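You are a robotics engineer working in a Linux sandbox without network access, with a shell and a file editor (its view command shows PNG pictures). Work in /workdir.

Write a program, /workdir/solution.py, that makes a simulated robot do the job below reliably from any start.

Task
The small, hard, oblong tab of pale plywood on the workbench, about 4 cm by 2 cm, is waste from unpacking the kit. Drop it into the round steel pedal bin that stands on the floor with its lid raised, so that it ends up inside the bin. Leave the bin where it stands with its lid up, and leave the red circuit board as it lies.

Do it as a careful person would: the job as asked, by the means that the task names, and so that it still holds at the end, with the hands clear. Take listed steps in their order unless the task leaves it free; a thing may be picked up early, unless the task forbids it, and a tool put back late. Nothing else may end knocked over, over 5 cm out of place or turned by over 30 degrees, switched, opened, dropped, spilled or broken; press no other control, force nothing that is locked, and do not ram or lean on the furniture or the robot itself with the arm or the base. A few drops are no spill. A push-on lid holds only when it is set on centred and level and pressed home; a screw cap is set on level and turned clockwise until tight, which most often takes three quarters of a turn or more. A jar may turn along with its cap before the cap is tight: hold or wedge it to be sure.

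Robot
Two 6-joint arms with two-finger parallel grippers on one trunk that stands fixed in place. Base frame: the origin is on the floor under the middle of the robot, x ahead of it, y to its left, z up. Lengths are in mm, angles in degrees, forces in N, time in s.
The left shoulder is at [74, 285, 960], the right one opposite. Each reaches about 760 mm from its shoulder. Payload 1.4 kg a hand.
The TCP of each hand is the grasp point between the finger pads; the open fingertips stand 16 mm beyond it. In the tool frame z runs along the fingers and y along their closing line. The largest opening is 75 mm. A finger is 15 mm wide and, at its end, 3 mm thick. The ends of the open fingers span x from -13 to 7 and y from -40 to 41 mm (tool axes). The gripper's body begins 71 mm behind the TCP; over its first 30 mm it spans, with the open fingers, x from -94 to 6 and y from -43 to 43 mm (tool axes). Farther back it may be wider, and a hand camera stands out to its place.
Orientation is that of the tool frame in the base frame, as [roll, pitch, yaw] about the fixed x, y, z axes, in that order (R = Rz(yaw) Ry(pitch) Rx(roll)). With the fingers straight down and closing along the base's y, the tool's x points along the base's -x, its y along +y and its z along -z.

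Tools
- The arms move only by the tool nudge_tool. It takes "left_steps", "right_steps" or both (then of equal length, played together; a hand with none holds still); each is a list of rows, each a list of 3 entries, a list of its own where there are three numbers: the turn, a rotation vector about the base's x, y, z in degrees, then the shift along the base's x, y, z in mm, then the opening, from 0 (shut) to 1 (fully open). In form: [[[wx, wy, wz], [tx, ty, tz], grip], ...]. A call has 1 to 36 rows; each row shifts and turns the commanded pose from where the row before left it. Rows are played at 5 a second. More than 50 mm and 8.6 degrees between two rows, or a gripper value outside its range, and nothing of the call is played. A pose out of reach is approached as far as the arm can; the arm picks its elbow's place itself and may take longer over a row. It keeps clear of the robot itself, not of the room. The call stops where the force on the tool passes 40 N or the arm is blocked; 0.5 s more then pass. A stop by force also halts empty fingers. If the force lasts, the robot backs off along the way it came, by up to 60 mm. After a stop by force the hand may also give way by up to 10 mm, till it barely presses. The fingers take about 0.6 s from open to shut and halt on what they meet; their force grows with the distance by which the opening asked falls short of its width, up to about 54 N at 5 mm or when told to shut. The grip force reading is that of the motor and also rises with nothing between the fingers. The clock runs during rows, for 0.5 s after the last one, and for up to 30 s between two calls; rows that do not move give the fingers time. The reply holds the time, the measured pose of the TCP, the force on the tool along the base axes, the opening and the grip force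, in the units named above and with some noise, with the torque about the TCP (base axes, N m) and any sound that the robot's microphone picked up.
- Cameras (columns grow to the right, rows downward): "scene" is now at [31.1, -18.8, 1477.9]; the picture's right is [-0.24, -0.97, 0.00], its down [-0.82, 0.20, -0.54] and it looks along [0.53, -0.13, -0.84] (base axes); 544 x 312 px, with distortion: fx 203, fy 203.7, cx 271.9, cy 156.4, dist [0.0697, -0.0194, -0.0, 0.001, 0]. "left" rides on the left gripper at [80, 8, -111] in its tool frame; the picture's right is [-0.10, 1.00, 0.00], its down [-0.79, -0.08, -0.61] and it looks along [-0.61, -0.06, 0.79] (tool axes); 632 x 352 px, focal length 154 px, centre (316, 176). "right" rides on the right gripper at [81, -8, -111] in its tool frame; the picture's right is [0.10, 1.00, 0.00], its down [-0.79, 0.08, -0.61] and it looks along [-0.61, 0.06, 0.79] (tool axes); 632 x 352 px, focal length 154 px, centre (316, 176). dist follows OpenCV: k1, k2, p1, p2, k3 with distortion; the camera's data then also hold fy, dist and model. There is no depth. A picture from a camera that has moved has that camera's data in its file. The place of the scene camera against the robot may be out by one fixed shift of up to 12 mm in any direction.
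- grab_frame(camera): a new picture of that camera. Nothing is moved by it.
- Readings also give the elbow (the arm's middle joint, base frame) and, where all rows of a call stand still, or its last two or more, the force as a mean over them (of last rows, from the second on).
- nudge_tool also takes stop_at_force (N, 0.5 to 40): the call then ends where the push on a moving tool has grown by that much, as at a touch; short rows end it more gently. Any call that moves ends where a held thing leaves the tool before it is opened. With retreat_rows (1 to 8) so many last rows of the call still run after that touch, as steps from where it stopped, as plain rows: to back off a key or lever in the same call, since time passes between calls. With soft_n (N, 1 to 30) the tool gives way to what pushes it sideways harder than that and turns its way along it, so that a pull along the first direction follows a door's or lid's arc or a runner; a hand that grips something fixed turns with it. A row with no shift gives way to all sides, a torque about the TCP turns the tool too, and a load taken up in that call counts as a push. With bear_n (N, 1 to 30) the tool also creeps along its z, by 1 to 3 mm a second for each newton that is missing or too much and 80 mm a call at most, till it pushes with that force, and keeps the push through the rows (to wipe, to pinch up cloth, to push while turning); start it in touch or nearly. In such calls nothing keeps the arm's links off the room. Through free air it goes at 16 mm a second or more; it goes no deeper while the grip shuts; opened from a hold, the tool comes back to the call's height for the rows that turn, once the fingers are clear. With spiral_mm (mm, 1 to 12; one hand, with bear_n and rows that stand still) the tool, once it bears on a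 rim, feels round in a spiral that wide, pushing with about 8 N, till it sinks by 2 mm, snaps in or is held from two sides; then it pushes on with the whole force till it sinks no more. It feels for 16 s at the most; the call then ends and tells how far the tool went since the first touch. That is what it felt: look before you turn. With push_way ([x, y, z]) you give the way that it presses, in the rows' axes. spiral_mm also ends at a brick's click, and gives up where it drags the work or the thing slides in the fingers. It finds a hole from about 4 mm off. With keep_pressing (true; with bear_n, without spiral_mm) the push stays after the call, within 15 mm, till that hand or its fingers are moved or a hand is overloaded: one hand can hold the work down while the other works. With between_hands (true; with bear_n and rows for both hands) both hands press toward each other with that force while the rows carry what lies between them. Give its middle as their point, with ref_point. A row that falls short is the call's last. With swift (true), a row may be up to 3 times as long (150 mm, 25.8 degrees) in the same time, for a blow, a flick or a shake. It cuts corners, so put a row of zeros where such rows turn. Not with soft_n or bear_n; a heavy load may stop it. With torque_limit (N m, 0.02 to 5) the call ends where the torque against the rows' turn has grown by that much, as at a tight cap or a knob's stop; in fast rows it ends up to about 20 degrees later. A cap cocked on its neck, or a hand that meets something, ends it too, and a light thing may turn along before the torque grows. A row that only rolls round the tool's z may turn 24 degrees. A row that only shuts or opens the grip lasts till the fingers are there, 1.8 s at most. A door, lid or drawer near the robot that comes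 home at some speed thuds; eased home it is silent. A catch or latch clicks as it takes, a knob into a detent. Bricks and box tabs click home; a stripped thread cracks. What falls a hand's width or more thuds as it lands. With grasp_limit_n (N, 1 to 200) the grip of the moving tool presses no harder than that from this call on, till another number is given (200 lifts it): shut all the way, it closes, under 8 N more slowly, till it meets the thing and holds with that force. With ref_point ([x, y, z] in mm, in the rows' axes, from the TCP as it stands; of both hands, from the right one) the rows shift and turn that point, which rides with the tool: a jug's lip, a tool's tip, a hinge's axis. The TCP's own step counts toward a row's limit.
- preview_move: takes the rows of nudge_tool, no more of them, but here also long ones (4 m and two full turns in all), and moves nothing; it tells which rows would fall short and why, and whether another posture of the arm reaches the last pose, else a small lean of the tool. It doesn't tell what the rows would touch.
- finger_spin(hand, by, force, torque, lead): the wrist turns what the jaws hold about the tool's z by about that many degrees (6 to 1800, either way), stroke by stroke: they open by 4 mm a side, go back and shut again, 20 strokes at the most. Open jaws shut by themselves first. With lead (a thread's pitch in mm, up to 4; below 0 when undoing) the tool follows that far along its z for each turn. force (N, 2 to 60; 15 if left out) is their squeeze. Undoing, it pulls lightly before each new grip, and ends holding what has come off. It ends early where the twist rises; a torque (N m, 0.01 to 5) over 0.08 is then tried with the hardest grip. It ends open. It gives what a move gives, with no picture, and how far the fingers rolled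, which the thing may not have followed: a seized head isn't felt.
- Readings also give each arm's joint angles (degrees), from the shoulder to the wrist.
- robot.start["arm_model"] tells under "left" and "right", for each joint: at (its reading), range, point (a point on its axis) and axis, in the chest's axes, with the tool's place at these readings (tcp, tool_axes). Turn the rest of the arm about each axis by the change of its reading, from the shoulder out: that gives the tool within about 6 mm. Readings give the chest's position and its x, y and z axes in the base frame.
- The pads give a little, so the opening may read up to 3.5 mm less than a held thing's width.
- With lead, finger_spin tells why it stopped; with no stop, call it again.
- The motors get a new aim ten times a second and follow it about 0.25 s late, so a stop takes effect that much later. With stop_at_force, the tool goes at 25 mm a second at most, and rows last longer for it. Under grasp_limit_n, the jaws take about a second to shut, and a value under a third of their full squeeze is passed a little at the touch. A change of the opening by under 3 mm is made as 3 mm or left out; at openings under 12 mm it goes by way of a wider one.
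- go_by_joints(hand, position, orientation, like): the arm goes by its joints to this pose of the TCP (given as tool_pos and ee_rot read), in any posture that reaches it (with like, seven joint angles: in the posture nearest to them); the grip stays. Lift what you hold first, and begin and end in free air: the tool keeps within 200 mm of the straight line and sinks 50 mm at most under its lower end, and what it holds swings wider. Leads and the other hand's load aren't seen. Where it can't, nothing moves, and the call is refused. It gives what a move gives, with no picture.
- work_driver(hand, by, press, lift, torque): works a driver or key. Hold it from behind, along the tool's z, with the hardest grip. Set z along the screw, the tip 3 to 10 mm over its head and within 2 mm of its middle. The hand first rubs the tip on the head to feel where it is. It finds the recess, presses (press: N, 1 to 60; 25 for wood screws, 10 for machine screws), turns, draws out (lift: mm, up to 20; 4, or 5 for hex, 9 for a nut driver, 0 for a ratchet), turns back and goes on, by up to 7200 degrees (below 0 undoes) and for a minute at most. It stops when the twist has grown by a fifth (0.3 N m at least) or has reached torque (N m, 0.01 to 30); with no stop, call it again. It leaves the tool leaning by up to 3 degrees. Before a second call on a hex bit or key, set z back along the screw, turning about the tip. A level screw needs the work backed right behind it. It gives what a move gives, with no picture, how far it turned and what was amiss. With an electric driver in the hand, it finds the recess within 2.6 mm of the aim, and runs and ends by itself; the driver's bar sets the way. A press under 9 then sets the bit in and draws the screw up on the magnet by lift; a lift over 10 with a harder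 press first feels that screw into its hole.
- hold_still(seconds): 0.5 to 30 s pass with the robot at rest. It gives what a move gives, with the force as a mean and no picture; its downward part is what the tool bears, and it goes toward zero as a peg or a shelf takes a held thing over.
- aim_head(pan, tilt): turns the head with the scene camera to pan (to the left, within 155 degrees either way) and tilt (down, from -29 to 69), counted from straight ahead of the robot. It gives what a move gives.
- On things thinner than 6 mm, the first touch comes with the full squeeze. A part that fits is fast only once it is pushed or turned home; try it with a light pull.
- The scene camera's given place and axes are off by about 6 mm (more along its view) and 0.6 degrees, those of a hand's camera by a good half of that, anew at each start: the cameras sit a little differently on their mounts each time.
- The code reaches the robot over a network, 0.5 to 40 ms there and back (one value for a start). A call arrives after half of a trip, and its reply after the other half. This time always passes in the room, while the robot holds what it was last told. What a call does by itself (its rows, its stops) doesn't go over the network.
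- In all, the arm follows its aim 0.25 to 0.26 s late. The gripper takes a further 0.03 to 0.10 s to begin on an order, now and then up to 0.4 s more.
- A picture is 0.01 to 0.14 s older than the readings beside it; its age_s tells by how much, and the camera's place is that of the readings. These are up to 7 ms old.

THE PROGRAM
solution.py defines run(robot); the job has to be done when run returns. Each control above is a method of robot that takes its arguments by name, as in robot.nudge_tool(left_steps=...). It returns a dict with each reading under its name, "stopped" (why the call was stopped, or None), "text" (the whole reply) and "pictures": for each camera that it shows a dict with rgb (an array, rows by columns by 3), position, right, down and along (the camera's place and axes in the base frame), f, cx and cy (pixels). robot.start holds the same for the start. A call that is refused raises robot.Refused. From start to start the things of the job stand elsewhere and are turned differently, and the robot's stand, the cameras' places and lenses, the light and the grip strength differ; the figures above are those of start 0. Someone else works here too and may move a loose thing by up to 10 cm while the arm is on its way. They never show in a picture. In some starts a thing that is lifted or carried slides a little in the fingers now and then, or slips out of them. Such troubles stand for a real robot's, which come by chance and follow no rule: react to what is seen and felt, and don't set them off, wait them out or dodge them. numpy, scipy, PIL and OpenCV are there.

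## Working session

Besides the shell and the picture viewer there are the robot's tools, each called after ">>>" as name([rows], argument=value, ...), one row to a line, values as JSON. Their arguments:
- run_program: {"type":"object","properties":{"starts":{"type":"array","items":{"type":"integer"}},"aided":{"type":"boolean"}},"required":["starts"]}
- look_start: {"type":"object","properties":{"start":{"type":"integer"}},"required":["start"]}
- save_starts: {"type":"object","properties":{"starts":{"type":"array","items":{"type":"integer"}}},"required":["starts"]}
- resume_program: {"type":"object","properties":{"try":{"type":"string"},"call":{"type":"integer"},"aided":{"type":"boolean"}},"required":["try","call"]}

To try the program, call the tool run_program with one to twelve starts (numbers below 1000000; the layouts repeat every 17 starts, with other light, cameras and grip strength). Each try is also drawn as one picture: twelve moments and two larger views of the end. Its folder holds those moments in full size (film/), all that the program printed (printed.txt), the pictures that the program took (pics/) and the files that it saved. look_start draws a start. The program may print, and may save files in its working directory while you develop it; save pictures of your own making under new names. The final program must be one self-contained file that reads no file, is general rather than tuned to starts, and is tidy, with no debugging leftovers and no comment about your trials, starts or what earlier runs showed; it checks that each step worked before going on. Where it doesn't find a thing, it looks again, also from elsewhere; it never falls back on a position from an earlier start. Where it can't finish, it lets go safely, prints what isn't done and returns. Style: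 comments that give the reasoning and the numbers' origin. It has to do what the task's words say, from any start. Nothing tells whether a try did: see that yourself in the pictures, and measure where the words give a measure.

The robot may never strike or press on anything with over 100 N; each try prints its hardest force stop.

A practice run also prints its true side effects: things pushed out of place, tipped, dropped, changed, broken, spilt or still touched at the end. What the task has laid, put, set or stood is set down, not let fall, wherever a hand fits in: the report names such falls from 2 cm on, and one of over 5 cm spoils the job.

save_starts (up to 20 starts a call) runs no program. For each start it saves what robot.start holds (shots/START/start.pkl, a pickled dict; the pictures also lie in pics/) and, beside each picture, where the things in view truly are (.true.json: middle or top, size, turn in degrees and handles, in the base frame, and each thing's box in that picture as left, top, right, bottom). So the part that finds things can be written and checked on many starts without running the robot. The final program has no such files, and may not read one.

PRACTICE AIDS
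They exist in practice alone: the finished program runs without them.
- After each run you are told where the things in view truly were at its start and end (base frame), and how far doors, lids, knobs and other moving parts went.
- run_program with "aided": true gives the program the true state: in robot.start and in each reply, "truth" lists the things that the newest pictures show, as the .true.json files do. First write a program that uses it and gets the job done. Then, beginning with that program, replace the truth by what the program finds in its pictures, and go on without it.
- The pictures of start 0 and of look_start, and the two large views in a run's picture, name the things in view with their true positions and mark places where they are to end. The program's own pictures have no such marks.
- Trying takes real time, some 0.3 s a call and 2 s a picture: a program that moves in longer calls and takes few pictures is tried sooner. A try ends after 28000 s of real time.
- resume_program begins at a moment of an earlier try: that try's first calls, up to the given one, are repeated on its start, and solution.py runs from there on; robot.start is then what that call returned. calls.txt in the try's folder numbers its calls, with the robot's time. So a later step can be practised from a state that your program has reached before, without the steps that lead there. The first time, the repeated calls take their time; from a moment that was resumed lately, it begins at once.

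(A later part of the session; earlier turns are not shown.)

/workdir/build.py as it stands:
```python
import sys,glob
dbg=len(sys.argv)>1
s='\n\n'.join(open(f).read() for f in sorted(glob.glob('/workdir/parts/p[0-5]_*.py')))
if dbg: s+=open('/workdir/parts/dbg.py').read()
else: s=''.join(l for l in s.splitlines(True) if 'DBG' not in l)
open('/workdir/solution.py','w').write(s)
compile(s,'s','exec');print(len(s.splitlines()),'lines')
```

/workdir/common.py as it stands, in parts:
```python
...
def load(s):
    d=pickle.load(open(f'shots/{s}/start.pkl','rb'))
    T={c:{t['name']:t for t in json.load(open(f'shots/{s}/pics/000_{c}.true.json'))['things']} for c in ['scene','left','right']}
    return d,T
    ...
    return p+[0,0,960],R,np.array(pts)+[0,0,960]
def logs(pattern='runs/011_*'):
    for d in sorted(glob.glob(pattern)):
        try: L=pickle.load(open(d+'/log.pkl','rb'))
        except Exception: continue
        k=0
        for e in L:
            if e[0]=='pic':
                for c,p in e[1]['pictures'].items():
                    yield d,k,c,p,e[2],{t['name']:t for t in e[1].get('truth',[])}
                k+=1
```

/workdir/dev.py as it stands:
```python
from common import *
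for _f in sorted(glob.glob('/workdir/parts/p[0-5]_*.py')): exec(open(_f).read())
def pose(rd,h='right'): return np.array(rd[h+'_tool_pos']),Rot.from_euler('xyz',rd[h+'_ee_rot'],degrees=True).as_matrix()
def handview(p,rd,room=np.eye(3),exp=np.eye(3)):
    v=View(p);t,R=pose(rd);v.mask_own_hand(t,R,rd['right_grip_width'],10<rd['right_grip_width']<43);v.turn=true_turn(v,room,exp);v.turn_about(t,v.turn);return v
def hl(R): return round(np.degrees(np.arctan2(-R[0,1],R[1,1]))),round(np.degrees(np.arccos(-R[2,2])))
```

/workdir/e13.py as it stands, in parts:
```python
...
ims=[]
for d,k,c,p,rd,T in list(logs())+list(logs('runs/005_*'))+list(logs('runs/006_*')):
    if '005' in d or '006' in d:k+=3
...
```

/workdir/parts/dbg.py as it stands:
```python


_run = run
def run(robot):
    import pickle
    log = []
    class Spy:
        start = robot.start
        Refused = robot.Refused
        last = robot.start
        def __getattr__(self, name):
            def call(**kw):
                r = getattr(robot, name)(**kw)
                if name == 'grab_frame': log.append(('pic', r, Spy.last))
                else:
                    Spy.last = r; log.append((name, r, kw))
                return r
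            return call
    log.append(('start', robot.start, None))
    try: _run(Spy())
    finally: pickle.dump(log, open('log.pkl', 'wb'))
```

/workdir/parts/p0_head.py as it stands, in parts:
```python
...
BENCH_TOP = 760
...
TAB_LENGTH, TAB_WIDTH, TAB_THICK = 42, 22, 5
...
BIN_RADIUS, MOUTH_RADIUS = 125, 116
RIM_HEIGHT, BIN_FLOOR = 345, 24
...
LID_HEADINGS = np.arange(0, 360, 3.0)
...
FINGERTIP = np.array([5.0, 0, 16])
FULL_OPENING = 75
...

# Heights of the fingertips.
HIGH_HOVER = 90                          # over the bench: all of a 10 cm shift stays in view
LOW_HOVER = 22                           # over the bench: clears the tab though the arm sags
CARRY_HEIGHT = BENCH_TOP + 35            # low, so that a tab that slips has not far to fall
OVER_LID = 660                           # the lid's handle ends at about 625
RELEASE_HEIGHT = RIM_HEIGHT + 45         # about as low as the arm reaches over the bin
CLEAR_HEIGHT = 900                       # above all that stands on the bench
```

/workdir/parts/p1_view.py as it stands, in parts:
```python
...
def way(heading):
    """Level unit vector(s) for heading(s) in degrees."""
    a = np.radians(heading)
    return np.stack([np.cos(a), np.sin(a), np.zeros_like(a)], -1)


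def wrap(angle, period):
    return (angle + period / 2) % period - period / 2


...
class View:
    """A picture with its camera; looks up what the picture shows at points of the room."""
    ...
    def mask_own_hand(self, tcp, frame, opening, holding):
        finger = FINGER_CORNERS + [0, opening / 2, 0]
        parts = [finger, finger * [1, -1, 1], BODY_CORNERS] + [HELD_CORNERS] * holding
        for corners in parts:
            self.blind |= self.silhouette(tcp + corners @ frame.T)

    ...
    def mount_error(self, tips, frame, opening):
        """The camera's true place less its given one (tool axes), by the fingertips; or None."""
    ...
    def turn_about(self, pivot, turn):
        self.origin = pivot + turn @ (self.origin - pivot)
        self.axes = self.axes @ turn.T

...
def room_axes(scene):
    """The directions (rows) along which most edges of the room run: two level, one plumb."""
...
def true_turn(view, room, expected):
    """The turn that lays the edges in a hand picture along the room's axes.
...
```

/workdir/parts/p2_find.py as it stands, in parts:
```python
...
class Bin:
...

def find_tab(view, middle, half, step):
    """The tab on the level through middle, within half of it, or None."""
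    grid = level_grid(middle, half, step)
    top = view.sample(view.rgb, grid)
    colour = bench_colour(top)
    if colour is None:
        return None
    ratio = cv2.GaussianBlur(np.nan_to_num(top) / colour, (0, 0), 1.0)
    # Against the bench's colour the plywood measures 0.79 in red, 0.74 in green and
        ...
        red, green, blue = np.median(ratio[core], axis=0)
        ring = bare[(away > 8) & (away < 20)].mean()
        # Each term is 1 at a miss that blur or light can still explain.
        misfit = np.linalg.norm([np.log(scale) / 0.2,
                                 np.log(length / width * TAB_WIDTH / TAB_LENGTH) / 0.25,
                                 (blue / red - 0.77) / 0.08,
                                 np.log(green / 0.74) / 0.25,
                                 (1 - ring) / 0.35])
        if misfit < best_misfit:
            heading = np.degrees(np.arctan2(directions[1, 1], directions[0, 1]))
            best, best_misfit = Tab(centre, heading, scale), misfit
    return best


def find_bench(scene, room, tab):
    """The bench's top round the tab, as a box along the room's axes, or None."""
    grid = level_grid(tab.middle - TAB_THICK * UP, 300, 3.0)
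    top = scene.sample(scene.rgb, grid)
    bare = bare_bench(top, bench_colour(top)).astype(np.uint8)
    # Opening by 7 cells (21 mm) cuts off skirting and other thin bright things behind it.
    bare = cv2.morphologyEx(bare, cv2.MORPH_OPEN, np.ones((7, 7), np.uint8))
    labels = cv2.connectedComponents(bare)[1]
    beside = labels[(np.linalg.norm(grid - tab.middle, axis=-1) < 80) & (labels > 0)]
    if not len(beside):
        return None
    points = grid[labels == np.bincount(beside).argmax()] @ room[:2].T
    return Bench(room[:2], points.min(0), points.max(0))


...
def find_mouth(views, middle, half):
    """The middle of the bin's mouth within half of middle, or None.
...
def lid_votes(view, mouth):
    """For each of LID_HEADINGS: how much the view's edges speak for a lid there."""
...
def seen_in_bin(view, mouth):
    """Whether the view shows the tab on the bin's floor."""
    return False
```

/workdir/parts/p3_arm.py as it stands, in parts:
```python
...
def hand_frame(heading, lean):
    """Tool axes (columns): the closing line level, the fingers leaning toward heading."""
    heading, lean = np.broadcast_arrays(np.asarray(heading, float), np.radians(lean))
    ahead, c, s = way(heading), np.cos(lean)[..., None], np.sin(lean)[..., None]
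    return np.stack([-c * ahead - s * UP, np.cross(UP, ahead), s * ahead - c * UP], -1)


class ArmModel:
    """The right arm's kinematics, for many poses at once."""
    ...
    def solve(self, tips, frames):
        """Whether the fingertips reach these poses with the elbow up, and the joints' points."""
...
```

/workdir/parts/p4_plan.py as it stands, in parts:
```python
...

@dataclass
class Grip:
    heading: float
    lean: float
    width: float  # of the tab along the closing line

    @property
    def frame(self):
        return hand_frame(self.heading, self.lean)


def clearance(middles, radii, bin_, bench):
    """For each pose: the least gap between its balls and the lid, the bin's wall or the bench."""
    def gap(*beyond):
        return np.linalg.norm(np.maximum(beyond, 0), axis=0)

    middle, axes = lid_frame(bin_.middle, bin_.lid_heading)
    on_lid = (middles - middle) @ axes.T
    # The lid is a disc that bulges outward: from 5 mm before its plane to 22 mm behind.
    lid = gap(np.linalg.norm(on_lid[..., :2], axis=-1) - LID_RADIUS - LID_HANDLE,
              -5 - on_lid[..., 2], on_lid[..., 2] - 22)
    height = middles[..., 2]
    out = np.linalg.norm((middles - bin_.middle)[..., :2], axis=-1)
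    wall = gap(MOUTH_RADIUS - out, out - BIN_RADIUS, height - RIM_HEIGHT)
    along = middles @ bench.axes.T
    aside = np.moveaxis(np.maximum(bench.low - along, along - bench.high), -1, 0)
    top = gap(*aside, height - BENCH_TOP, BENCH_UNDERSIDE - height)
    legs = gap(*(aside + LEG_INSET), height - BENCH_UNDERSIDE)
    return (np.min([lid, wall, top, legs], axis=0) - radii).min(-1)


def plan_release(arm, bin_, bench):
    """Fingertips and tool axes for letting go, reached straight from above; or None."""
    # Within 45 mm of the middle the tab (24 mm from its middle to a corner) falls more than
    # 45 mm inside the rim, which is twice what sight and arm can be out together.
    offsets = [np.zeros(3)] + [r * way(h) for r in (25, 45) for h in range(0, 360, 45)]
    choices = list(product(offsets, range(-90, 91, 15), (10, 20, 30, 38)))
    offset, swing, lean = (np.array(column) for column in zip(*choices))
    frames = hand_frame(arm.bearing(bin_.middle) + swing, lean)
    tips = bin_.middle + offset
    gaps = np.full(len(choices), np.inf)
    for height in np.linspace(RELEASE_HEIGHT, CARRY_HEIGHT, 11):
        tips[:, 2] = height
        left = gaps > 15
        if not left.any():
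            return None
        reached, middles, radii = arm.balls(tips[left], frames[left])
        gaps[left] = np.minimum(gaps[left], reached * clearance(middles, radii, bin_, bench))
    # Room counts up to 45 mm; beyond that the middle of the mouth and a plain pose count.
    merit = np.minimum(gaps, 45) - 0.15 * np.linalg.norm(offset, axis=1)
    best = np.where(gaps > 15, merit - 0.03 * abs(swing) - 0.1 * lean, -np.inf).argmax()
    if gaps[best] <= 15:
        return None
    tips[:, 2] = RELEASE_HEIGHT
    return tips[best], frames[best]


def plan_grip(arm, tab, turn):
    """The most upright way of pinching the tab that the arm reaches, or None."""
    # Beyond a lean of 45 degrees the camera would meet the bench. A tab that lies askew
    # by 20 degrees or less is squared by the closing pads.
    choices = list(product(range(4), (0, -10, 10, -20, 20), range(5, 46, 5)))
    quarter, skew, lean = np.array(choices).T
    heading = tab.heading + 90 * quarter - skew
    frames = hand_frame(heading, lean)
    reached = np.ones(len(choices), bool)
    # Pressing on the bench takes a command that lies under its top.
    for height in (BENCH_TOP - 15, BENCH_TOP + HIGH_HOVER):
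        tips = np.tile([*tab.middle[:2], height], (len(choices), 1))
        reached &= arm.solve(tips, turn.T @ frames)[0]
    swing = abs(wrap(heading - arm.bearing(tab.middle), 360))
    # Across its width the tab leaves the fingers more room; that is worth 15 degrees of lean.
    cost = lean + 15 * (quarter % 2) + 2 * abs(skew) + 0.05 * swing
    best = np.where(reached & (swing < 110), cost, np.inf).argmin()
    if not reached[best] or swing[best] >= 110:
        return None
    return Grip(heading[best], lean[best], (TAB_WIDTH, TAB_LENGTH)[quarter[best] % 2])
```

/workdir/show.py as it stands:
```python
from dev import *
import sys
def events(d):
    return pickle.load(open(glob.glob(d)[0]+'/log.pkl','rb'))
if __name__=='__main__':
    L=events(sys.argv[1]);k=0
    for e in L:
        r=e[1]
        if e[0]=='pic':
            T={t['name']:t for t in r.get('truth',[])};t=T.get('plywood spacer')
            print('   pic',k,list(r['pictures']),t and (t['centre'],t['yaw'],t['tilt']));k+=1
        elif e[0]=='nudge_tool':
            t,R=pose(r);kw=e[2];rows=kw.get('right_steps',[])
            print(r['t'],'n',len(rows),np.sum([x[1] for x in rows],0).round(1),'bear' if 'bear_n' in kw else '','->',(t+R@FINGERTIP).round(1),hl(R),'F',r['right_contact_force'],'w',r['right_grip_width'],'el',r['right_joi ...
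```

View /workdir/pics/m.png

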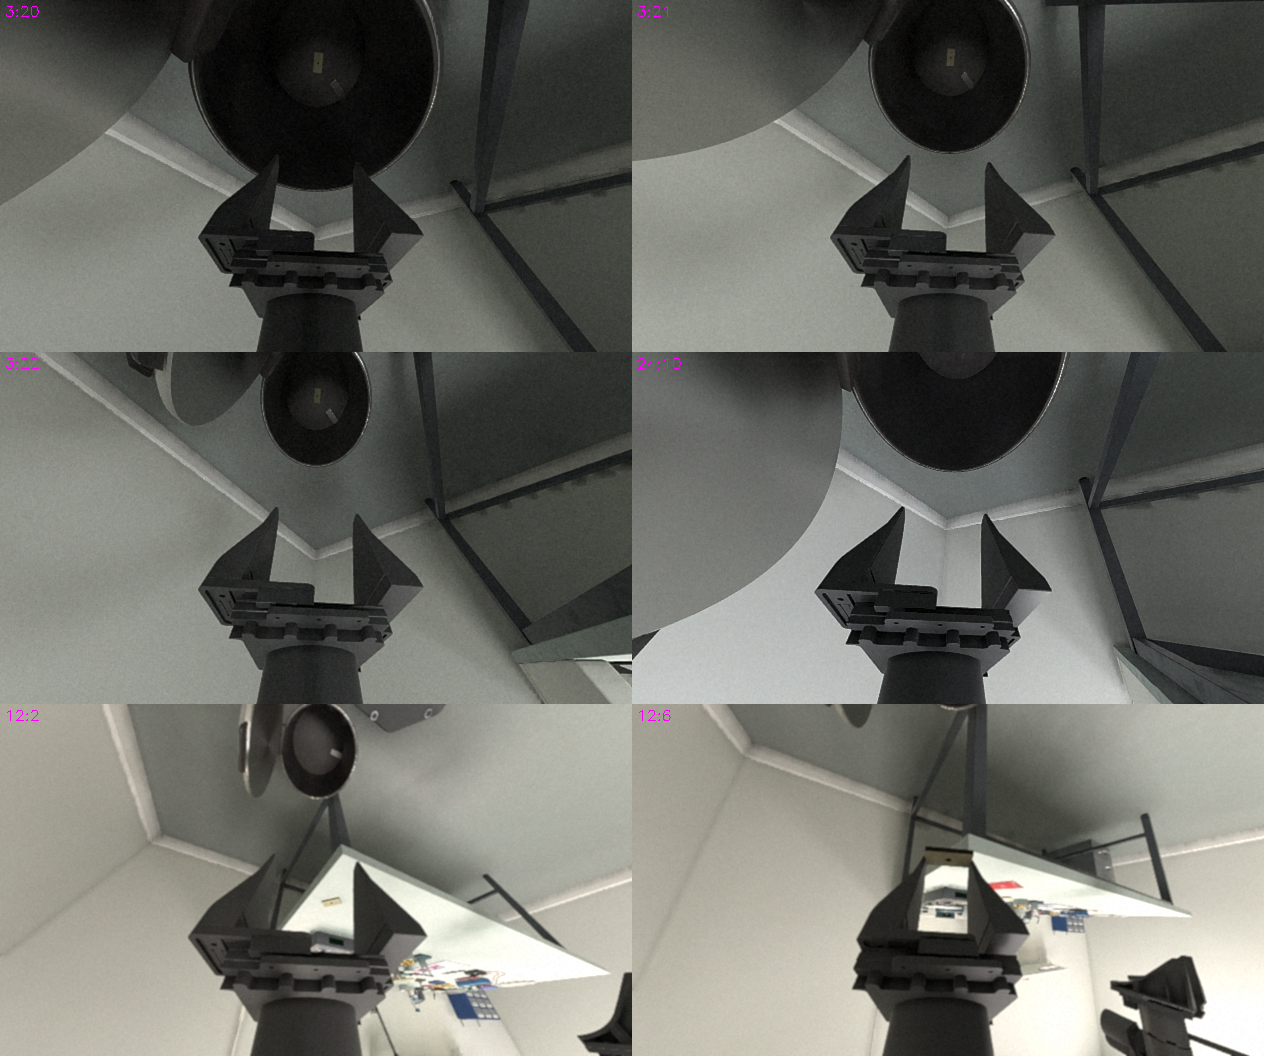

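```bash
cd /workdir && python3 - <<'E'
s=open('parts/p4_plan.py').read()
a=s.index('@dataclass');b=s.index('def clearance')
s=s[:a]+'''@dataclass
class Grip:
    heading: float
    lean: float
    span: float  # of the tab along the closing line
    play: float  # how far the pads could be out along the heading and still meet its sides

    @property
    def frame(self):
        return hand_frame(self.heading, self.lean)


'''+s[b:]
a=s.index('def plan_grip')
s=s[:a]+'''def plan_grip(arm, tab, turn):
    """The plainest way of pinching the tab that the arm reaches, or None."""
    # The arm reaches farthest when the hand leans straight away from the shoulder, so a
    # far tab may have to be taken by its ends, or askew for the closing pads to square it.
    # Beyond a lean of 45 degrees the camera would meet the bench.
    ways = ([(0, skew, TAB_WIDTH, TAB_LENGTH) for skew in range(-50, 51, 10)]
            + [(90, skew, TAB_LENGTH, TAB_WIDTH) for skew in (-10, 0, 10)])
    choices = [(*w, flip, lean) for w, flip, lean in product(ways, (0, 180), range(5, 46, 5))]
    quarter, skew, across, side, flip, lean = np.array(choices).T
    heading = tab.heading + quarter + skew + flip
    bearing = arm.bearing(tab.middle)
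    swing = abs(wrap(heading - bearing, 360))
    frames = turn.T @ hand_frame(heading, lean)

    def reaches(farther):
        # Pressing on the bench takes a command that lies under its top.
        x, y, _ = tab.middle + farther * way(bearing)
        return np.all([arm.solve(np.tile([x, y, z], (len(frames), 1)), frames)[0]
                       for z in (BENCH_TOP - 15, BENCH_TOP + HIGH_HOVER)], axis=0)

    # Counted in degrees of lean: the ends leave less room than the sides, skew is a last
    # resort, and 12 mm of reach to spare lets the aim be corrected. Swung round by more
    # than 100 degrees, the hand would have its camera over the things on the bench.
    cost = lean + 15 * (quarter > 0) + 2 * abs(skew) + 0.05 * swing + 15 * ~reaches(12)
    cost[~reaches(0) | (swing > 100)] = np.inf
    best = cost.argmin()
    if np.isinf(cost[best]):
        return None
    askew = np.radians(abs(skew[best]))
    return Grip(heading[best], lean[best], across[best] / np.cos(askew),
                (side[best] - across[best] * np.tan(askew)) / 2)
'''
open('parts/p4_plan.py','w').write(s)
E
cat > parts/p5_job.py <<'E'
# ---------------------------------------------------------------- the hand

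def eased_rows(turn, shift, grip, pace):
    """Rows for one straight move that starts and ends gently, then lets the arm settle."""
    # Eased, the longest row is pi / 2 times the mean: 39 mm and 7.9 degrees at the most.
    count = int(np.ceil(max(2, np.linalg.norm(shift) / pace, np.linalg.norm(turn) / 5)))
    shares = np.r_[np.diff(-np.cos(np.linspace(0, np.pi, count + 1))) / 2, 0]
    return [[(share * turn).tolist(), (share * shift).tolist(), grip] for share in shares]


class Hand:
    """The right hand: where it truly is, what it sees, and its moves."""

    def __init__(self, robot):
        self.robot = robot
        self.reading = robot.start
        self.room = room_axes(View(robot.start["pictures"]["scene"]))
        self.opening = FULL_OPENING  # as ordered; 0 while it grips
        self.turn = np.eye(3)        # from the orientation that is read to the true one
        self.mount_errors = []

    @property
    def width(self):
        return self.reading["right_grip_width"]

    @property
    def holding(self):
        """Shut on nothing, the fingers read 0; on the tab, its thickness less 3.5 at least."""
        return self.opening == 0 and self.width > 1

    @property
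    def frame(self):
        read = Rotation.from_euler("xyz", self.reading["right_ee_rot"], degrees=True)
        return self.turn @ read.as_matrix()

    @property
    def tips(self):
        return self.reading["right_tool_pos"] + self.frame @ FINGERTIP

    def look(self, over_bench=False):
        """A picture from the hand, its camera set right by the room's edges and the fingertips."""
        view = View(self.robot.grab_frame(camera="right")["pictures"]["right"])
        tcp, read = np.array(self.reading["right_tool_pos"]), self.turn.T @ self.frame
        error = view.mount_error(tcp + read @ FINGERTIP, read, self.width) if over_bench else None
        if error is not None:
            self.mount_errors.append(error)
        if self.mount_errors:
            view.origin += read @ np.median(self.mount_errors, axis=0)
        view.mask_own_hand(tcp, read, self.width, self.holding)
        self.turn = true_turn(view, self.room, self.turn)
        view.turn_about(tcp, self.turn)
        return view

    def play(self, rows, **options):
        """Play rows, 36 to a call. Whether they ran to their end."""
        for first in range(0, len(rows), 36):
            self.reading = self.robot.nudge_tool(right_steps=rows[first:first + 36], **options)
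            if self.reading["stopped"]:
                return False
        return True

    def stay(self, rows, **options):
        return self.play([[[0, 0, 0], [0, 0, 0], self.opening / FULL_OPENING]] * rows, **options)

    def set_opening(self, opening):
        self.opening = opening
        self.stay(4)  # 0.8 s: the fingers need 0.6

    def move(self, tips, frame, within=10, pace=25):
        """Bring the fingertips there. Whether no stop came on the way.

        The soft joints leave the hand up to a centimetre short, and three after it has
        pressed on something, so what is left by the readings is ordered again.
        """
        for _ in range(4):
            turn = Rotation.from_matrix(self.turn.T @ frame @ self.frame.T @ self.turn)
            shift = tips - frame @ FINGERTIP - self.reading["right_tool_pos"]
            rows = eased_rows(turn.as_rotvec(degrees=True), shift, self.opening / FULL_OPENING, pace)
            if not self.play(rows):
                return False
            left = tips - self.tips
            # The height sticks and slips by 8 mm or so, and no move needs it finer.
            if np.linalg.norm(left[:2]) < within and abs(left[2]) < max(within, 8):
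                break
        return True

    def rise(self, height):
        """Straight up to that height, unless the hand is there already."""
        return self.tips[2] > height - 8 or self.move([*self.tips[:2], height], self.frame, pace=20)

    def touch_down(self):
        """Sink till the fingertips bear lightly on what is under them and sink no more."""
        # A stop on force would be set off by the joints' friction; bearing discounts it.
        for rows in (10, 5, 5, 5, 5):
            before = self.tips[2]
            self.stay(rows, bear_n=5, push_way=[0, 0, -1])
            if before - self.tips[2] < 1:
                break


# ---------------------------------------------------------------- the job

class Unfinished(Exception):
    """The job cannot go on; the message says why."""


class Job:
    def __init__(self, robot):
        self.robot = robot
        self.arm = ArmModel(robot.start)
        self.hand = Hand(robot)
        self.bench = self.bin = self.release = self.picked_at = None

    def go(self, tips, frame, **options):
        """A move with empty fingers, in which nothing should be met."""
        if not self.hand.move(tips, frame, **options):
            raise Unfinished(f"the arm was stopped ({self.hand.reading['stopped']})")

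    # -- looking round

    def clear_left_hand(self):
        """Put it before its own shoulder: before the chest it hides the bench."""
        start = self.robot.start
        aside = start["arm_model"]["left"]["point"][0][1] + 40 - start["left_tool_pos"][1]
        if aside > 100:
            rows = eased_rows(np.zeros(3), np.array([0, aside, 0]), 1, pace=25)
            if self.robot.nudge_tool(left_steps=rows)["stopped"]:
                raise Unfinished("the left arm was stopped")

    def look_from_head(self, pan, tilt):
        self.robot.aim_head(pan=pan, tilt=tilt)
        return View(self.robot.grab_frame(camera="scene")["pictures"]["scene"])

    def withdraw(self, heading, lean):
        """Up, and back to where the arm hides nothing and the hand has a wide view."""
        self.hand.rise(CLEAR_HEIGHT)
        self.hand.opening = FULL_OPENING
        place = self.arm.points[0] + (240 + 3 * lean) * way(heading)
        self.go([*place[:2], CLEAR_HEIGHT + 30], hand_frame(heading, lean), within=25)

    def bench_views(self):
        """Ever more views of the bench: from the head, then from the hand."""
        for pan, tilt in HEAD_AIMS:
            yield self.look_from_head(pan, tilt)
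        for heading in (40, 15, 60):
            self.withdraw(heading, 30)
            yield self.hand.look()

    def search_bench(self, middle, half):
        """The tab within half of middle, and the view that shows it; or None, None."""
        for view in self.bench_views():
            tab = find_tab(view, np.array([*middle[:2], BENCH_TOP + TAB_THICK]), half, 2.0)
            print("DBG search", tab)
            if tab:
                return tab, view
        return None, None

    def over_bin(self, mouth, heading):
        """The pose from which the hand's camera has the whole mouth and its floor in view."""
        return [*mouth[:2], CARRY_HEIGHT], hand_frame(heading, 10)

    def search_floor(self):
        """Find the bin's mouth, and for each heading the votes for a lid there."""
        for attempt, (pan, tilt) in enumerate(HEAD_AIMS):
            if attempt:
                self.withdraw(pan, 0)
            views = [self.hand.look(), self.look_from_head(pan, tilt)]
            mouth = find_mouth(views, np.array([*REACH_MIDDLE, RIM_HEIGHT]), REACH_HALF)
            if mouth is not None:
                return mouth, sum(lid_votes(view, mouth) for view in views)
        raise Unfinished("the bin was not found")

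    def survey_bin(self):
        """Find the bin, then look down on it till it is plain where its lid stands."""
        mouth, votes = self.search_floor()
        for swing in (0, -35, 35):
            self.go(*self.over_bin(mouth, self.arm.bearing(mouth) + swing), within=25)
            view = self.hand.look()
            closer = find_mouth([view], mouth, 130)
            if closer is None:
                continue
            mouth = closer
            votes = votes + ndimage.gaussian_filter1d(lid_votes(view, mouth), 1, mode="wrap")
            self.bin = Bin(mouth, LID_HEADINGS[votes.argmax()])
            rival = votes[abs(wrap(LID_HEADINGS - self.bin.lid_heading, 360)) > 25].max()
            print("DBG bin", mouth.round(), self.bin.lid_heading, round(votes.max()), round(rival))
            if rival < 0.6 * votes.max():
                break
        if self.bin is None:
            raise Unfinished("the bin's mouth could not be made out from above")

    # -- picking up

    def spot(self, near, bench_height):
        """The tab as the hand's camera finds it near that place, or None."""
        view = self.hand.look(over_bench=True)
        tab = find_tab(view, np.array([*near[:2], bench_height + TAB_THICK]), 140, 1.0)
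        print("DBG spot", self.hand.tips.round(), tab and "%s %d %.2f" % (tab.middle[:2].round(), tab.heading, tab.scale))
        return tab

    def hover(self, tab):
        """Follow the tab from well above till it stays put. The tab and a grip, or None, None."""
        for _ in range(5):
            grip = plan_grip(self.arm, tab, self.hand.turn)
            if grip is None:
                raise Unfinished("the tab lies out of reach")
            self.hand.rise(BENCH_TOP + HIGH_HOVER)
            self.hand.opening = FULL_OPENING
            self.go([*tab.middle[:2], BENCH_TOP + HIGH_HOVER], grip.frame, within=15)
            before, tab = tab, self.spot(tab.middle, BENCH_TOP)
            if tab is None:
                break
            twist = wrap(tab.heading - before.heading, 180)
            if np.linalg.norm((tab.middle - before.middle)[:2]) < 15 and abs(twist) < 10:
                grip.heading += twist
                return tab, grip
        return None, None

    def straddle(self, tab, grip):
        """Set the fingertips on the bench on either side of the tab.

        Gives whether they stand so, and the tab as last seen (None if it is lost).
        """
        hand, bench_height = self.hand, BENCH_TOP
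        hand.opening = min(grip.span + 2 * FINGER_ROOM, FULL_OPENING)
        # Along the heading and across it, the hand may be out by about half its room.
        slack = np.array([max(4, 0.4 * grip.play), 0.5 * FINGER_ROOM])
        for attempt in range(6):
            self.go([*tab.middle[:2], bench_height + LOW_HOVER], grip.frame, within=4, pace=15)
            for touching in (False, True):
                if touching:
                    hand.touch_down()
                    bench_height = hand.tips[2]
                before, tab = tab, self.spot(tab.middle, bench_height)
                if tab is None or np.linalg.norm((tab.middle - before.middle)[:2]) > 25:
                    return False, tab
                twist = wrap(tab.heading - before.heading, 180)
                grip.heading += twist
                miss = way([grip.heading, grip.heading + 90]) @ (tab.middle - hand.tips)
                print("DBG   miss", miss.round(1), round(twist))
                if (abs(miss) > slack * (1 + attempt / 8)).any() or abs(twist) > 10:
                    break
            else:
                return True, tab
            hand.rise(bench_height + LOW_HOVER)
        return False, tab

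    def pick_up(self, tab):
        """Pinch the tab and lift it. Whether it is held, and where it lay (None if unknown)."""
        hand = self.hand
        tab, grip = self.hover(tab)
        if tab is None:
            return False, None
        ready, tab = self.straddle(tab, grip)
        if not ready:
            return False, tab
        self.picked_at, opening = (hand.tips, hand.frame), hand.opening
        hand.set_opening(0)
        print("DBG shut", hand.width, "heading %d lean %d span %d" % (wrap(grip.heading, 360), grip.lean, grip.span))
        # Held, it reads between its width (less 3.5 mm for the pads) and its diagonal.
        if TAB_WIDTH - 4 < hand.width < np.hypot(TAB_LENGTH, TAB_WIDTH):
            if self.carry([*hand.tips[:2], CARRY_HEIGHT], hand.frame):
                return True, tab
        hand.set_opening(opening)
        return False, tab

    def put_back(self):
        """Set the tab down where it was taken."""
        tips, frame = self.picked_at
        self.hand.rise(CARRY_HEIGHT)
        self.hand.move([*tips[:2], CARRY_HEIGHT], frame)
        self.hand.touch_down()
        self.hand.set_opening(FULL_OPENING)

    # -- dropping

    def plan_way_down(self):
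        self.release = plan_release(self.arm, self.bin, self.bench)
        if self.release is None:
            raise Unfinished("the hand has no clear way down to the bin's mouth")

    def carry(self, tips, frame, **options):
        """A move with the tab. Whether it is still held."""
        if not self.hand.move(tips, frame, **options):
            reason = self.hand.reading["stopped"]
            print("DBG stopped", reason, self.hand.width, self.hand.tips.round())
            self.hand.stay(4)  # fingers that have lost the tab need this long to meet
            if self.hand.holding:
                raise Unfinished(f"the arm was stopped ({reason})")
        return self.hand.holding

    def drop(self):
        """Take the tab down to the mouth and let it go. Whether it was held till then."""
        hand = self.hand
        if not self.carry(*self.over_bin(self.bin.middle, self.release.heading), within=20):
            return False
        # The bin is loose too, so its place is taken afresh before the hand goes down to it.
        mouth = find_mouth([hand.look()], self.bin.middle, 130)
        print("DBG mouth", mouth, hand.width)
        if mouth is None:
            raise Unfinished("the bin is no longer where it stood")
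        self.bin.middle = mouth
        self.plan_way_down()
        for height in (CARRY_HEIGHT, OVER_LID, RELEASE_HEIGHT):
            if not self.carry([*self.release.place[:2], height], self.release.frame, within=12):
                return False
        if np.linalg.norm((hand.tips - mouth)[:2]) > MOUTH_RADIUS - 50:
            raise Unfinished("the hand does not get over the bin's mouth")
        hand.set_opening(FULL_OPENING)
        print("DBG release", hand.tips.round(), hand.reading.get("heard"))
        return True

    def look_into_bin(self):
        """Whether the tab is seen on the bin's floor."""
        self.hand.rise(CARRY_HEIGHT)
        self.go(*self.over_bin(self.bin.middle, self.release.heading), within=20)
        return seen_in_bin(self.hand.look(), self.bin.middle)

    # -- the whole

    def do(self):
        self.clear_left_hand()
        tab, view = self.search_bench(REACH_MIDDLE, REACH_HALF)
        if tab is None:
            raise Unfinished("the tab was not found on the bench")
        self.bench = find_bench(view, self.hand.room, tab)
        if self.bench is None:
            raise Unfinished("the bench's edges were not found")
        # The way down is settled before the tab is touched.
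        self.survey_bin()
        self.plan_way_down()
        for _ in range(8):
            last_seen = tab.middle
            held, tab = self.pick_up(tab)
            if held and self.drop():
                break
            if held or tab is None:
                self.withdraw(0, 0)
                tab, _ = self.search_bench(last_seen, 220)
                if tab is None:
                    break  # it may have slipped over the mouth
        else:
            raise Unfinished("the tab could not be picked up")
        if not self.look_into_bin():
            raise Unfinished("the tab has left the bench but is not seen in the bin")

    def finish(self):
        """Leave the hand empty and clear of everything."""
        if self.hand.holding:
            self.put_back()
        self.hand.rise(CLEAR_HEIGHT)


def run(robot):
    job = Job(robot)
    try:
        job.do()
        print("Done: the tab lies in the bin.")
    except (Unfinished, robot.Refused) as reason:
        print(f"Not done, dropping the tab into the bin: {reason}.")
    job.finish()
E
python3 - <<'E'
s=open('/workdir/parts/p0_head.py').read()
s=s.replace('''# Heights of the fingertips.''','''FINGER_ROOM = 14                         # left between each finger and the tab on coming down

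# Where to look: a square that covers what the right arm reaches ahead of the robot, and
# the head's aims (pan, tilt) for it, its middle first.
REACH_MIDDLE, REACH_HALF = (440, -220), 400
HEAD_AIMS = ((-15, 60), (5, 52), (-35, 52))

# Heights of the fingertips.''').replace("forearm\n\nFINGER_ROOM","forearm\nFINGER_ROOM")
open('/workdir/parts/p0_head.py','w').write(s)
s=open('/workdir/parts/p4_plan.py').read()
s=s.replace('''def clearance(''','''@dataclass
class Release:
    place: np.ndarray  # over which the fingertips go straight down
    heading: float
    frame: np.ndarray


def clearance(''')
s=s.replace('''"""Fingertips and tool axes for letting go, reached straight from above; or None."""''','''"""Where and how to let go, with room for the arm all the way down; or None."""''')
s=s.replace("    frames = hand_frame(arm.bearing(bin_.middle) + swing, lean)\n","    heading = arm.bearing(bin_.middle) + swing\n    frames = hand_frame(heading, lean)\n")
s=s.replace('''    if gaps[best] <= 15:
        return None
    tips[:, 2] = RELEASE_HEIGHT
    return tips[best], frames[best]
''','''    return Release(tips[best], heading[best], frames[best]) if gaps[best] > 15 else None
''')
open('/workdir/parts/p4_plan.py','w').write(s)
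E
python3 build.py dbg
cat > e15.py <<'E'
from dev import *
# scene search with the tab present, and with it painted out
for s in list(range(17))+list(range(100,140)):
    d,TT=load(s);p=dict(d['pictures']['scene']);tt=TT['scene'].get('plywood spacer')
    mid=np.array([*REACH_MIDDLE,765.])
    t=find_tab(View(p),mid,REACH_HALF,2.)
    o=None if t is None else (t.middle-tt['centre'])[:2].round().tolist()
    if tt:
        l,u,r,b=np.array(tt['box']).astype(int);m=np.zeros(p['rgb'].shape[:2],np.uint8);m[u-2:b+3,l-2:r+3]=1
        p['rgb']=cv2.inpaint(np.ascontiguousarray(p['rgb']),m,3,cv2.INPAINT_TELEA)
    f=find_tab(View(p),mid,REACH_HALF,2.)
    sc=View(d['pictures']['scene']);h=handview(d['pictures']['right'],d,room_axes(sc))
    m=find_mouth([h,sc],np.array([*REACH_MIDDLE,345.]),REACH_HALF)
    print(s,o,f and ('FALSE',f.middle.round(),f.scale),None if m is None else (m-TT['right']['pedal bin']['centre'])[:2].round().tolist(),end=' | ')
E
python3 e15.py
```

```text
943 lines
0 [-1.0, -7.0] None [0.0, -3.0] | 1 [2.0, -4.0] None [2.0, -4.0] | 2 [8.0, 4.0] ('FALSE', array([566., 165., 765.]), np.float32(0.97741115)) [-2.0, 3.0] | 3 [4.0, -9.0] ('FALSE', array([737., 123., 765.]), np.float32(1.2180423)) [3.0, 2.0] | 4 [4.0, 13.0] ('FALSE', array([732., 137., 765.]), np.float32(0.75128293)) [-4.0, -6.0] | 5 [1.0, 3.0] None [1.0, 2.0] | 6 [-6.0, 3.0] ('FALSE', array([613., 167., 765.]), np.float32(0.85479397)) [1.0, -4.0] | 7 [-7.0, -8.0] ('FALSE', array([627., 134., 765.]), np.float32(1.5167906)) [0.0, 2.0] | 8 [13.0, -4.0] None [-1.0, -3.0] | 9 [3.0, 8.0] None [-2.0, 0.0] | 10 [11.0, -5.0] ('FALSE', array([799., 173., 765.]), np.float32(0.68403655)) [2.0, 3.0] | 11 [6.0, -4.0] ('FALSE', array([691., 129., 765.]), np.float32(1.1140891)) [0.0, -6.0] | 12 [7.0, -9.0] None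 [-4.0, 0.0] | 13 [13.0, 1.0] ('FALSE', array([756., 131., 765.]), np.float32(1.1505817)) [4.0, 0.0] | 14 [9.0, -10.0] ('FALSE', array([739., 109., 765.]), np.float32(0.8133977)) [-5.0, -4.0] | 15 [3.0, 6.0] None [-1.0, -1.0] | 16 [3.0, 0.0] ('FALSE', array([782.,  69., 765.]), np.float32(0.80352116)) [3.0, 4.0] | 100 [13.0, -3.0] ('FALSE', array([740.,  63., 765.]), np.float32(0.83725864)) [2.0, 0.0] | 101 [2.0, 4.0] ('FALSE', array([742., 134., 765.]), np.float32(1.1594615)) [-1.0, -5.0] | 102 [9.0, -5.0] None [1.0, -10.0] | 103 [14.0, -7.0] ('FALSE', array([750., 165., 765.]), np.float32(0.9185529)) [-2.0, -9.0] | 104 [18.0, -9.0] ('FALSE', array([582., 158., 765.]), np.float32(1.2080033)) [-3.0, -5.0] | 105 [7.0, 1.0] ('FALSE', array([750., 135., 765.]), np.float32(1.1790596)) [2.0, -1.0] | 106 [3.0, 9.0] None [3.0, 0.0] | 107 [18.0, 7.0] ('FALSE', array([821., 124., 765.]), np.float32(1.2412547)) [3.0, -2.0] | 108 [2.0, -10.0] ('FALSE', array([619., 162., 765.]), np.float32(1.0336437)) [0.0, 2.0] | 109 [-2.0, -4.0] ('FALSE', array([632., 136., 765.]), np.float32(1.5277977)) [1.0, 3.0] | 110 [-1.0, 3.0] None [2.0, -2.0] | 111 [-0.0, -2.0] None [2.0, -2.0] | 112 [2.0, 7.0] ('FALSE', array([689., 173., 765.]), np.float32(0.6984049)) [1.0, 3.0] | 113 [3.0, -3.0] ('FALSE', array([689., 128., 765.]), np.float32(1.1649363)) [-5.0, -8.0] | 114 [-11.0, -3.0] None [5.0, 4.0] | 115 [2.0, -13.0] None [3.0, 2.0] | 116 [8.0, 7.0] ('FALSE', array([742., 131., 765.]), np.float32(0.8152124)) [2.0, -4.0] | 117 [15.0, -10.0] ('FALSE', array([420., 160., 765.]), np.float32(0.77003247)) [0.0, 0.0] | 118 [-2.0, -1.0] ('FALSE', array([732., 131., 765.]), np.float32(1.1528823)) [-1.0, 1.0] | 119 [4.0, 2.0] ('FALSE', array([787., 130., 765.]), np.float32(0.74267346)) [1.0, 6.0] | 120 [5.0,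 -0.0] None [2.0, -4.0] | 121 [-10.0, -6.0] ('FALSE', array([552., 156., 765.]), np.float32(1.2003772)) [1.0, -7.0] | 122 [6.0, 9.0] ('FALSE', array([741., 144., 765.]), np.float32(1.1750473)) [0.0, 6.0] | 123 [-1.0, -5.0] ('FALSE', array([723., 114., 765.]), np.float32(0.80545324)) [5.0, 3.0] | 124 [-10.0, 13.0] None [4.0, 0.0] | 125 [7.0, 6.0] ('FALSE', array([626., 171., 765.]), np.float32(0.7356044)) [7.0, 5.0] | 126 [8.0, -3.0] ('FALSE', array([647., 135., 765.]), np.float32(1.5266218)) [-3.0, 1.0] | 127 [8.0, 2.0] None [2.0, -8.0] | 128 [11.0, 8.0] None [-1.0, 10.0] | 129 [3.0, -1.0] ('FALSE', array([797., 174., 765.]), np.float32(0.6785658)) [2.0, 4.0] | 130 [5.0, 2.0] ('FALSE', array([691., 137., 765.]), np.float32(1.1026244)) [-5.0, 2.0] | 131 [-4.0, -8.0] None [-2.0, 1.0] | 132 [3.0, -10.0] ('FALSE', array([744., 124., 765.]), np.float32(1.263776)) [0.0, 1.0] | 133 [4.0, 13.0] ('FALSE', array([733., 137., 765.]), np.float32(0.81688094)) [2.0, 3.0] | 134 [3.0, -11.0] ('FALSE', array([407., 153., 765.]), np.float32(0.87603843)) [1.0, 6.0] | 135 [9.0, -1.0] None [-5.0, -1.0] | Traceback (most recent call last):
  File "/workdir/e15.py", line 9, in <module>
    l,u,r,b=np.array(tt['box']).astype(int);m=np.zeros(p['rgb'].shape[:2],np.uint8);m[u-2:b+3,l-2:r+3]=1
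                     ~~^^^^^^^
KeyError: 'box'
```

```bash
cd /workdir && cat > e16.py <<'E'
from show import *
src=open('parts/p2_find.py').read()
a=src.index('def find_tab');b=src.index('def find_bench')
f=src[a:b].replace('def find_tab','def cands').replace("        if misfit < best_misfit:","        OUT.append((centre,misfit,scale,length/width,blue/red,green,green/red,ring,np.isfinite(top).all(-1)[(away>8)&(away<20)].mean(),float(np.median(tan[core]))))\n        if misfit < best_misfit:")
exec(f)
TR={'scene':[],'hand':[]};FA={'scene':[],'hand':[]}
def add(kind,v,mid,half,step,true,tag):
    global OUT
    OUT=[];cands(v,mid,half,step)
    for o in OUT:
        ok=true is not None and np.linalg.norm(o[0][:2]-true[:2])<35
        if ok:TR[kind].append((tag,)+o)
        elif o[1]<4:FA[kind].append((tag,)+o)
for s in list(range(17))+list(range(100,140)):
    d,TT=load(s);tt=TT['scene'].get('plywood spacer')
    add('scene',View(d['pictures']['scene']),np.array([520,-50,765.]),400,2.,np.array(tt['centre']) if tt else None,s)
for pat in('runs/011_*','runs/005_*','runs/006_*','runs/014_*'):
  for d,k,c,p,rd,T in logs(pat):
    if c!='right' or 'plywood spacer' not in T:continue
    t,R=pose(rd)
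    if not 755<t[2]<900 or rd['right_grip_width']<44 or t[1]<-130:continue
    v=handview(p,rd);add('hand',v,np.r_[t[:2],765.],200,1.,np.array(T['plywood spacer']['centre']),d[-6:]+':%d'%k)
np.set_printoptions(precision=2,suppress=True,linewidth=150)
print('misfit scale aspect b/r green g/r ring seen tan')
for k in TR:
    A=np.array([x[2:] for x in TR[k]],float);print(k,'true',len(A));print(np.percentile(A,[0,3,50,97,100],axis=0))
    for x in sorted(TR[k],key=lambda x:-x[2])[:5]:print('   T',x[0],x[1][:2].round(),np.array(x[2:],float))
    print('false',len(FA[k]))
    for x in sorted(FA[k],key=lambda x:x[2])[:22]:print('   F',x[0],x[1][:2].round(),np.array(x[2:],float))
E
python3 e16.py
```

```text
misfit scale aspect b/r green g/r ring seen tan
scene true 56
[[0.3  0.96 1.25 0.78 0.62 0.93 0.5  1.   0.13]
 [0.4  0.98 1.53 0.78 0.63 0.93 0.58 1.   0.13]
 [0.68 1.04 1.71 0.8  0.73 0.94 1.   1.   0.15]
 [1.53 1.08 1.82 0.82 0.77 0.95 1.   1.   0.17]
 [2.07 1.08 1.89 0.82 0.78 0.95 1.   1.   0.17]]
   T 102 [523. -73.] [2.07 0.96 1.25 0.79 0.64 0.94 0.67 1.   0.14]
   T 115 [460. -83.] [1.55 1.   1.82 0.8  0.62 0.94 0.55 1.   0.13]
   T 15 [410. -66.] [1.53 1.01 1.89 0.79 0.65 0.94 0.5  1.   0.15]
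   T 134 [410. -83.] [1.42 1.04 1.7  0.79 0.63 0.95 0.6  1.   0.14]
   T 9 [525.  -7.] [1.21 1.05 1.58 0.8  0.64 0.94 0.8  1.   0.13]
false 147
   F 109 [772. 339.] [1.26 1.08 2.07 0.74 0.97 0.92 1.   1.   0.24]
   F 7 [767. 338.] [1.43 1.06 1.89 0.72 1.01 0.91 1.   1.   0.29]
   F 8 [696. 343.] [1.61 0.92 2.48 0.74 0.97 0.92 1.   1.   0.25]
   F 126 [793. 342.] [1.82 0.93 2.37 0.66 0.9  0.88 1.   1.   0.3 ]
   F 2 [742. 128.] [1.93 0.86 1.67 0.76 0.74 0.84 0.41 1.   0.21]
   F 124 [820. 189.] [1.94 0.81 1.68 0.89 0.83 0.94 1.   1.   0.1 ]
   F 112 [686. 193.] [1.95 1.2  1.98 0.71 0.52 0.84 0.79 1.   0.17]
   F 16 [839. 127.] [2.01 0.67 1.83 0.79 0.72 0.89 1.   1.   0.15]
   F 9 [609. 206.] [2.01 1.19 1.96 0.81 0.78 0.8  0.39 1.   0.17]
   F 1 [838. 170.] [2.07 0.74 1.55 0.86 0.77 0.93 1.   1.   0.12]
   F 139 [849. 129.] [2.1  0.71 1.69 0.86 0.75 0.92 1.   1.   0.11]
   F 105 [853. 129.] [2.12 0.7  1.68 0.85 0.76 0.93 1.   1.   0.12]
   F 138 [693. 175.] [2.13 1.15 2.07 0.68 0.5  0.84 0.8  1.   0.19]
   F 104 [711. 177.] [2.13 1.19 2.11 0.69 0.5  0.83 0.8  1.   0.18]
   F 103 [751. 174.] [2.15 1.16 1.89 0.66 0.52 0.82 0.79 1.   0.19]
   F 120 [743. 183.] [2.19 1.23 1.77 0.71 0.48 0.84 0.82 1.   0.17]
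   F 121 [673. 171.] [2.21 1.21 1.9  0.71 0.48 0.84 0.78 1.   0.17]
   F 8 [701. 226.] [2.22 1.17 1.79 0.71 0.48 0.85 0.73 1.   0.16]
   F 13 [857. 127.] [2.23 0.69 1.74 0.87 0.79 0.92 1.   1.   0.12]
   F 6 [829. 125.] [2.23 0.72 1.64 0.88 0.83 0.94 1.   1.   0.11]
   F 108 [738. 121.] [2.25 1.17 1.82 0.66 0.51 0.82 0.84 1.   0.2 ]
   F 124 [720. 194.] [2.25 1.17 1.97 0.68 0.48 0.83 0.76 1.   0.18]
hand true 68
[[0.16 0.8  1.59 0.72 0.43 0.91 0.36 1.   0.11]
 [0.18 0.88 1.7  0.72 0.47 0.91 0.46 1.   0.12]
 [0.79 1.02 1.91 0.75 0.73 0.92 0.95 1.   0.19]
 [2.25 1.08 2.08 0.8  0.94 0.98 1.   1.   0.25]
 [2.79 1.09 2.19 0.82 0.98 0.99 1.   1.   0.27]]
   T start3:17 [560. -19.] [2.79 1.05 2.08 0.73 0.43 0.92 0.44 1.   0.12]
   T tart24:6 [499.  24.] [2.66 1.08 1.98 0.76 0.44 0.92 0.46 1.   0.11]
   T tart27:4 [398. -37.] [2.25 1.02 1.89 0.73 0.55 0.91 0.36 1.   0.16]
   T start3:7 [560. -20.] [2.2  1.   1.96 0.74 0.47 0.91 0.6  1.   0.13]
   T tart24:5 [500.  24.] [2.   1.09 1.95 0.75 0.48 0.93 0.67 1.   0.13]
false 86
   F tart29:3 [568.  90.] [1.49 1.21 1.91 0.77 0.69 0.78 0.62 1.   0.19]
   F start3:3 [586.  46.] [1.53 1.21 1.92 0.8  0.74 0.79 0.61 1.   0.18]
   F tart20:3 [585.  46.] [1.67 1.24 1.98 0.82 0.76 0.81 0.61 1.   0.17]
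   F tart29:5 [ 710. -151.] [1.69 0.97 1.95 0.9  0.74 0.98 1.   1.   0.07]
   F tart29:4 [539. 108.] [1.7  1.1  1.67 0.8  0.74 0.81 0.48 1.   0.17]
   F start4:1 [528. 112.] [1.74 0.88 2.24 0.79 0.7  0.79 0.5  1.   0.17]
   F tart24:4 [592. 182.] [1.77 1.02 2.25 0.81 0.72 0.79 0.46 1.   0.17]
   F tart30:4 [582.  81.] [1.77 1.13 2.3  0.8  0.72 0.8  0.51 1.   0.17]
   F start3:4 [585.  52.] [1.77 1.28 1.71 0.8  0.72 0.78 0.6  1.   0.18]
   F tart17:4 [482.  86.] [1.8  1.28 1.81 0.81 0.67 0.78 0.6  1.   0.16]
   F tart30:3 [571.  71.] [1.83 1.01 2.14 0.79 0.68 0.78 0.4  1.   0.18]
   F tart24:6 [591. 192.] [1.86 0.97 2.24 0.8  0.67 0.78 0.42 1.   0.16]
   F tart29:5 [ 635. -183.] [1.89 1.01 1.63 0.9  0.72 0.98 0.77 0.91 0.07]
   F tart24:5 [589. 191.] [1.92 0.89 2.19 0.8  0.68 0.78 0.42 1.   0.16]
   F tart29:4 [599. 102.] [1.92 1.22 2.17 0.77 0.71 0.77 0.46 1.   0.18]
   F tart20:5 [585.  55.] [1.97 1.33 1.67 0.8  0.71 0.79 0.59 1.   0.17]
   F tart20:4 [587.  54.] [1.98 1.31 1.66 0.82 0.74 0.81 0.59 1.   0.18]
   F start1:3 [554.  93.] [1.99 1.19 2.38 0.8  0.74 0.78 0.47 1.   0.16]
   F tart26:3 [550. 131.] [1.99 0.8  2.12 0.81 0.69 0.8  0.48 1.   0.17]
   F tart17:3 [483.  76.] [2.01 1.16 2.48 0.8  0.68 0.79 0.5  1.   0.17]
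   F tart20:6 [584.  54.] [2.04 1.34 1.61 0.8  0.71 0.79 0.59 1.   0.17]
   F start1:2 [550.  95.] [2.04 1.29 1.96 0.81 0.77 0.79 0.47 1.   0.17]
```

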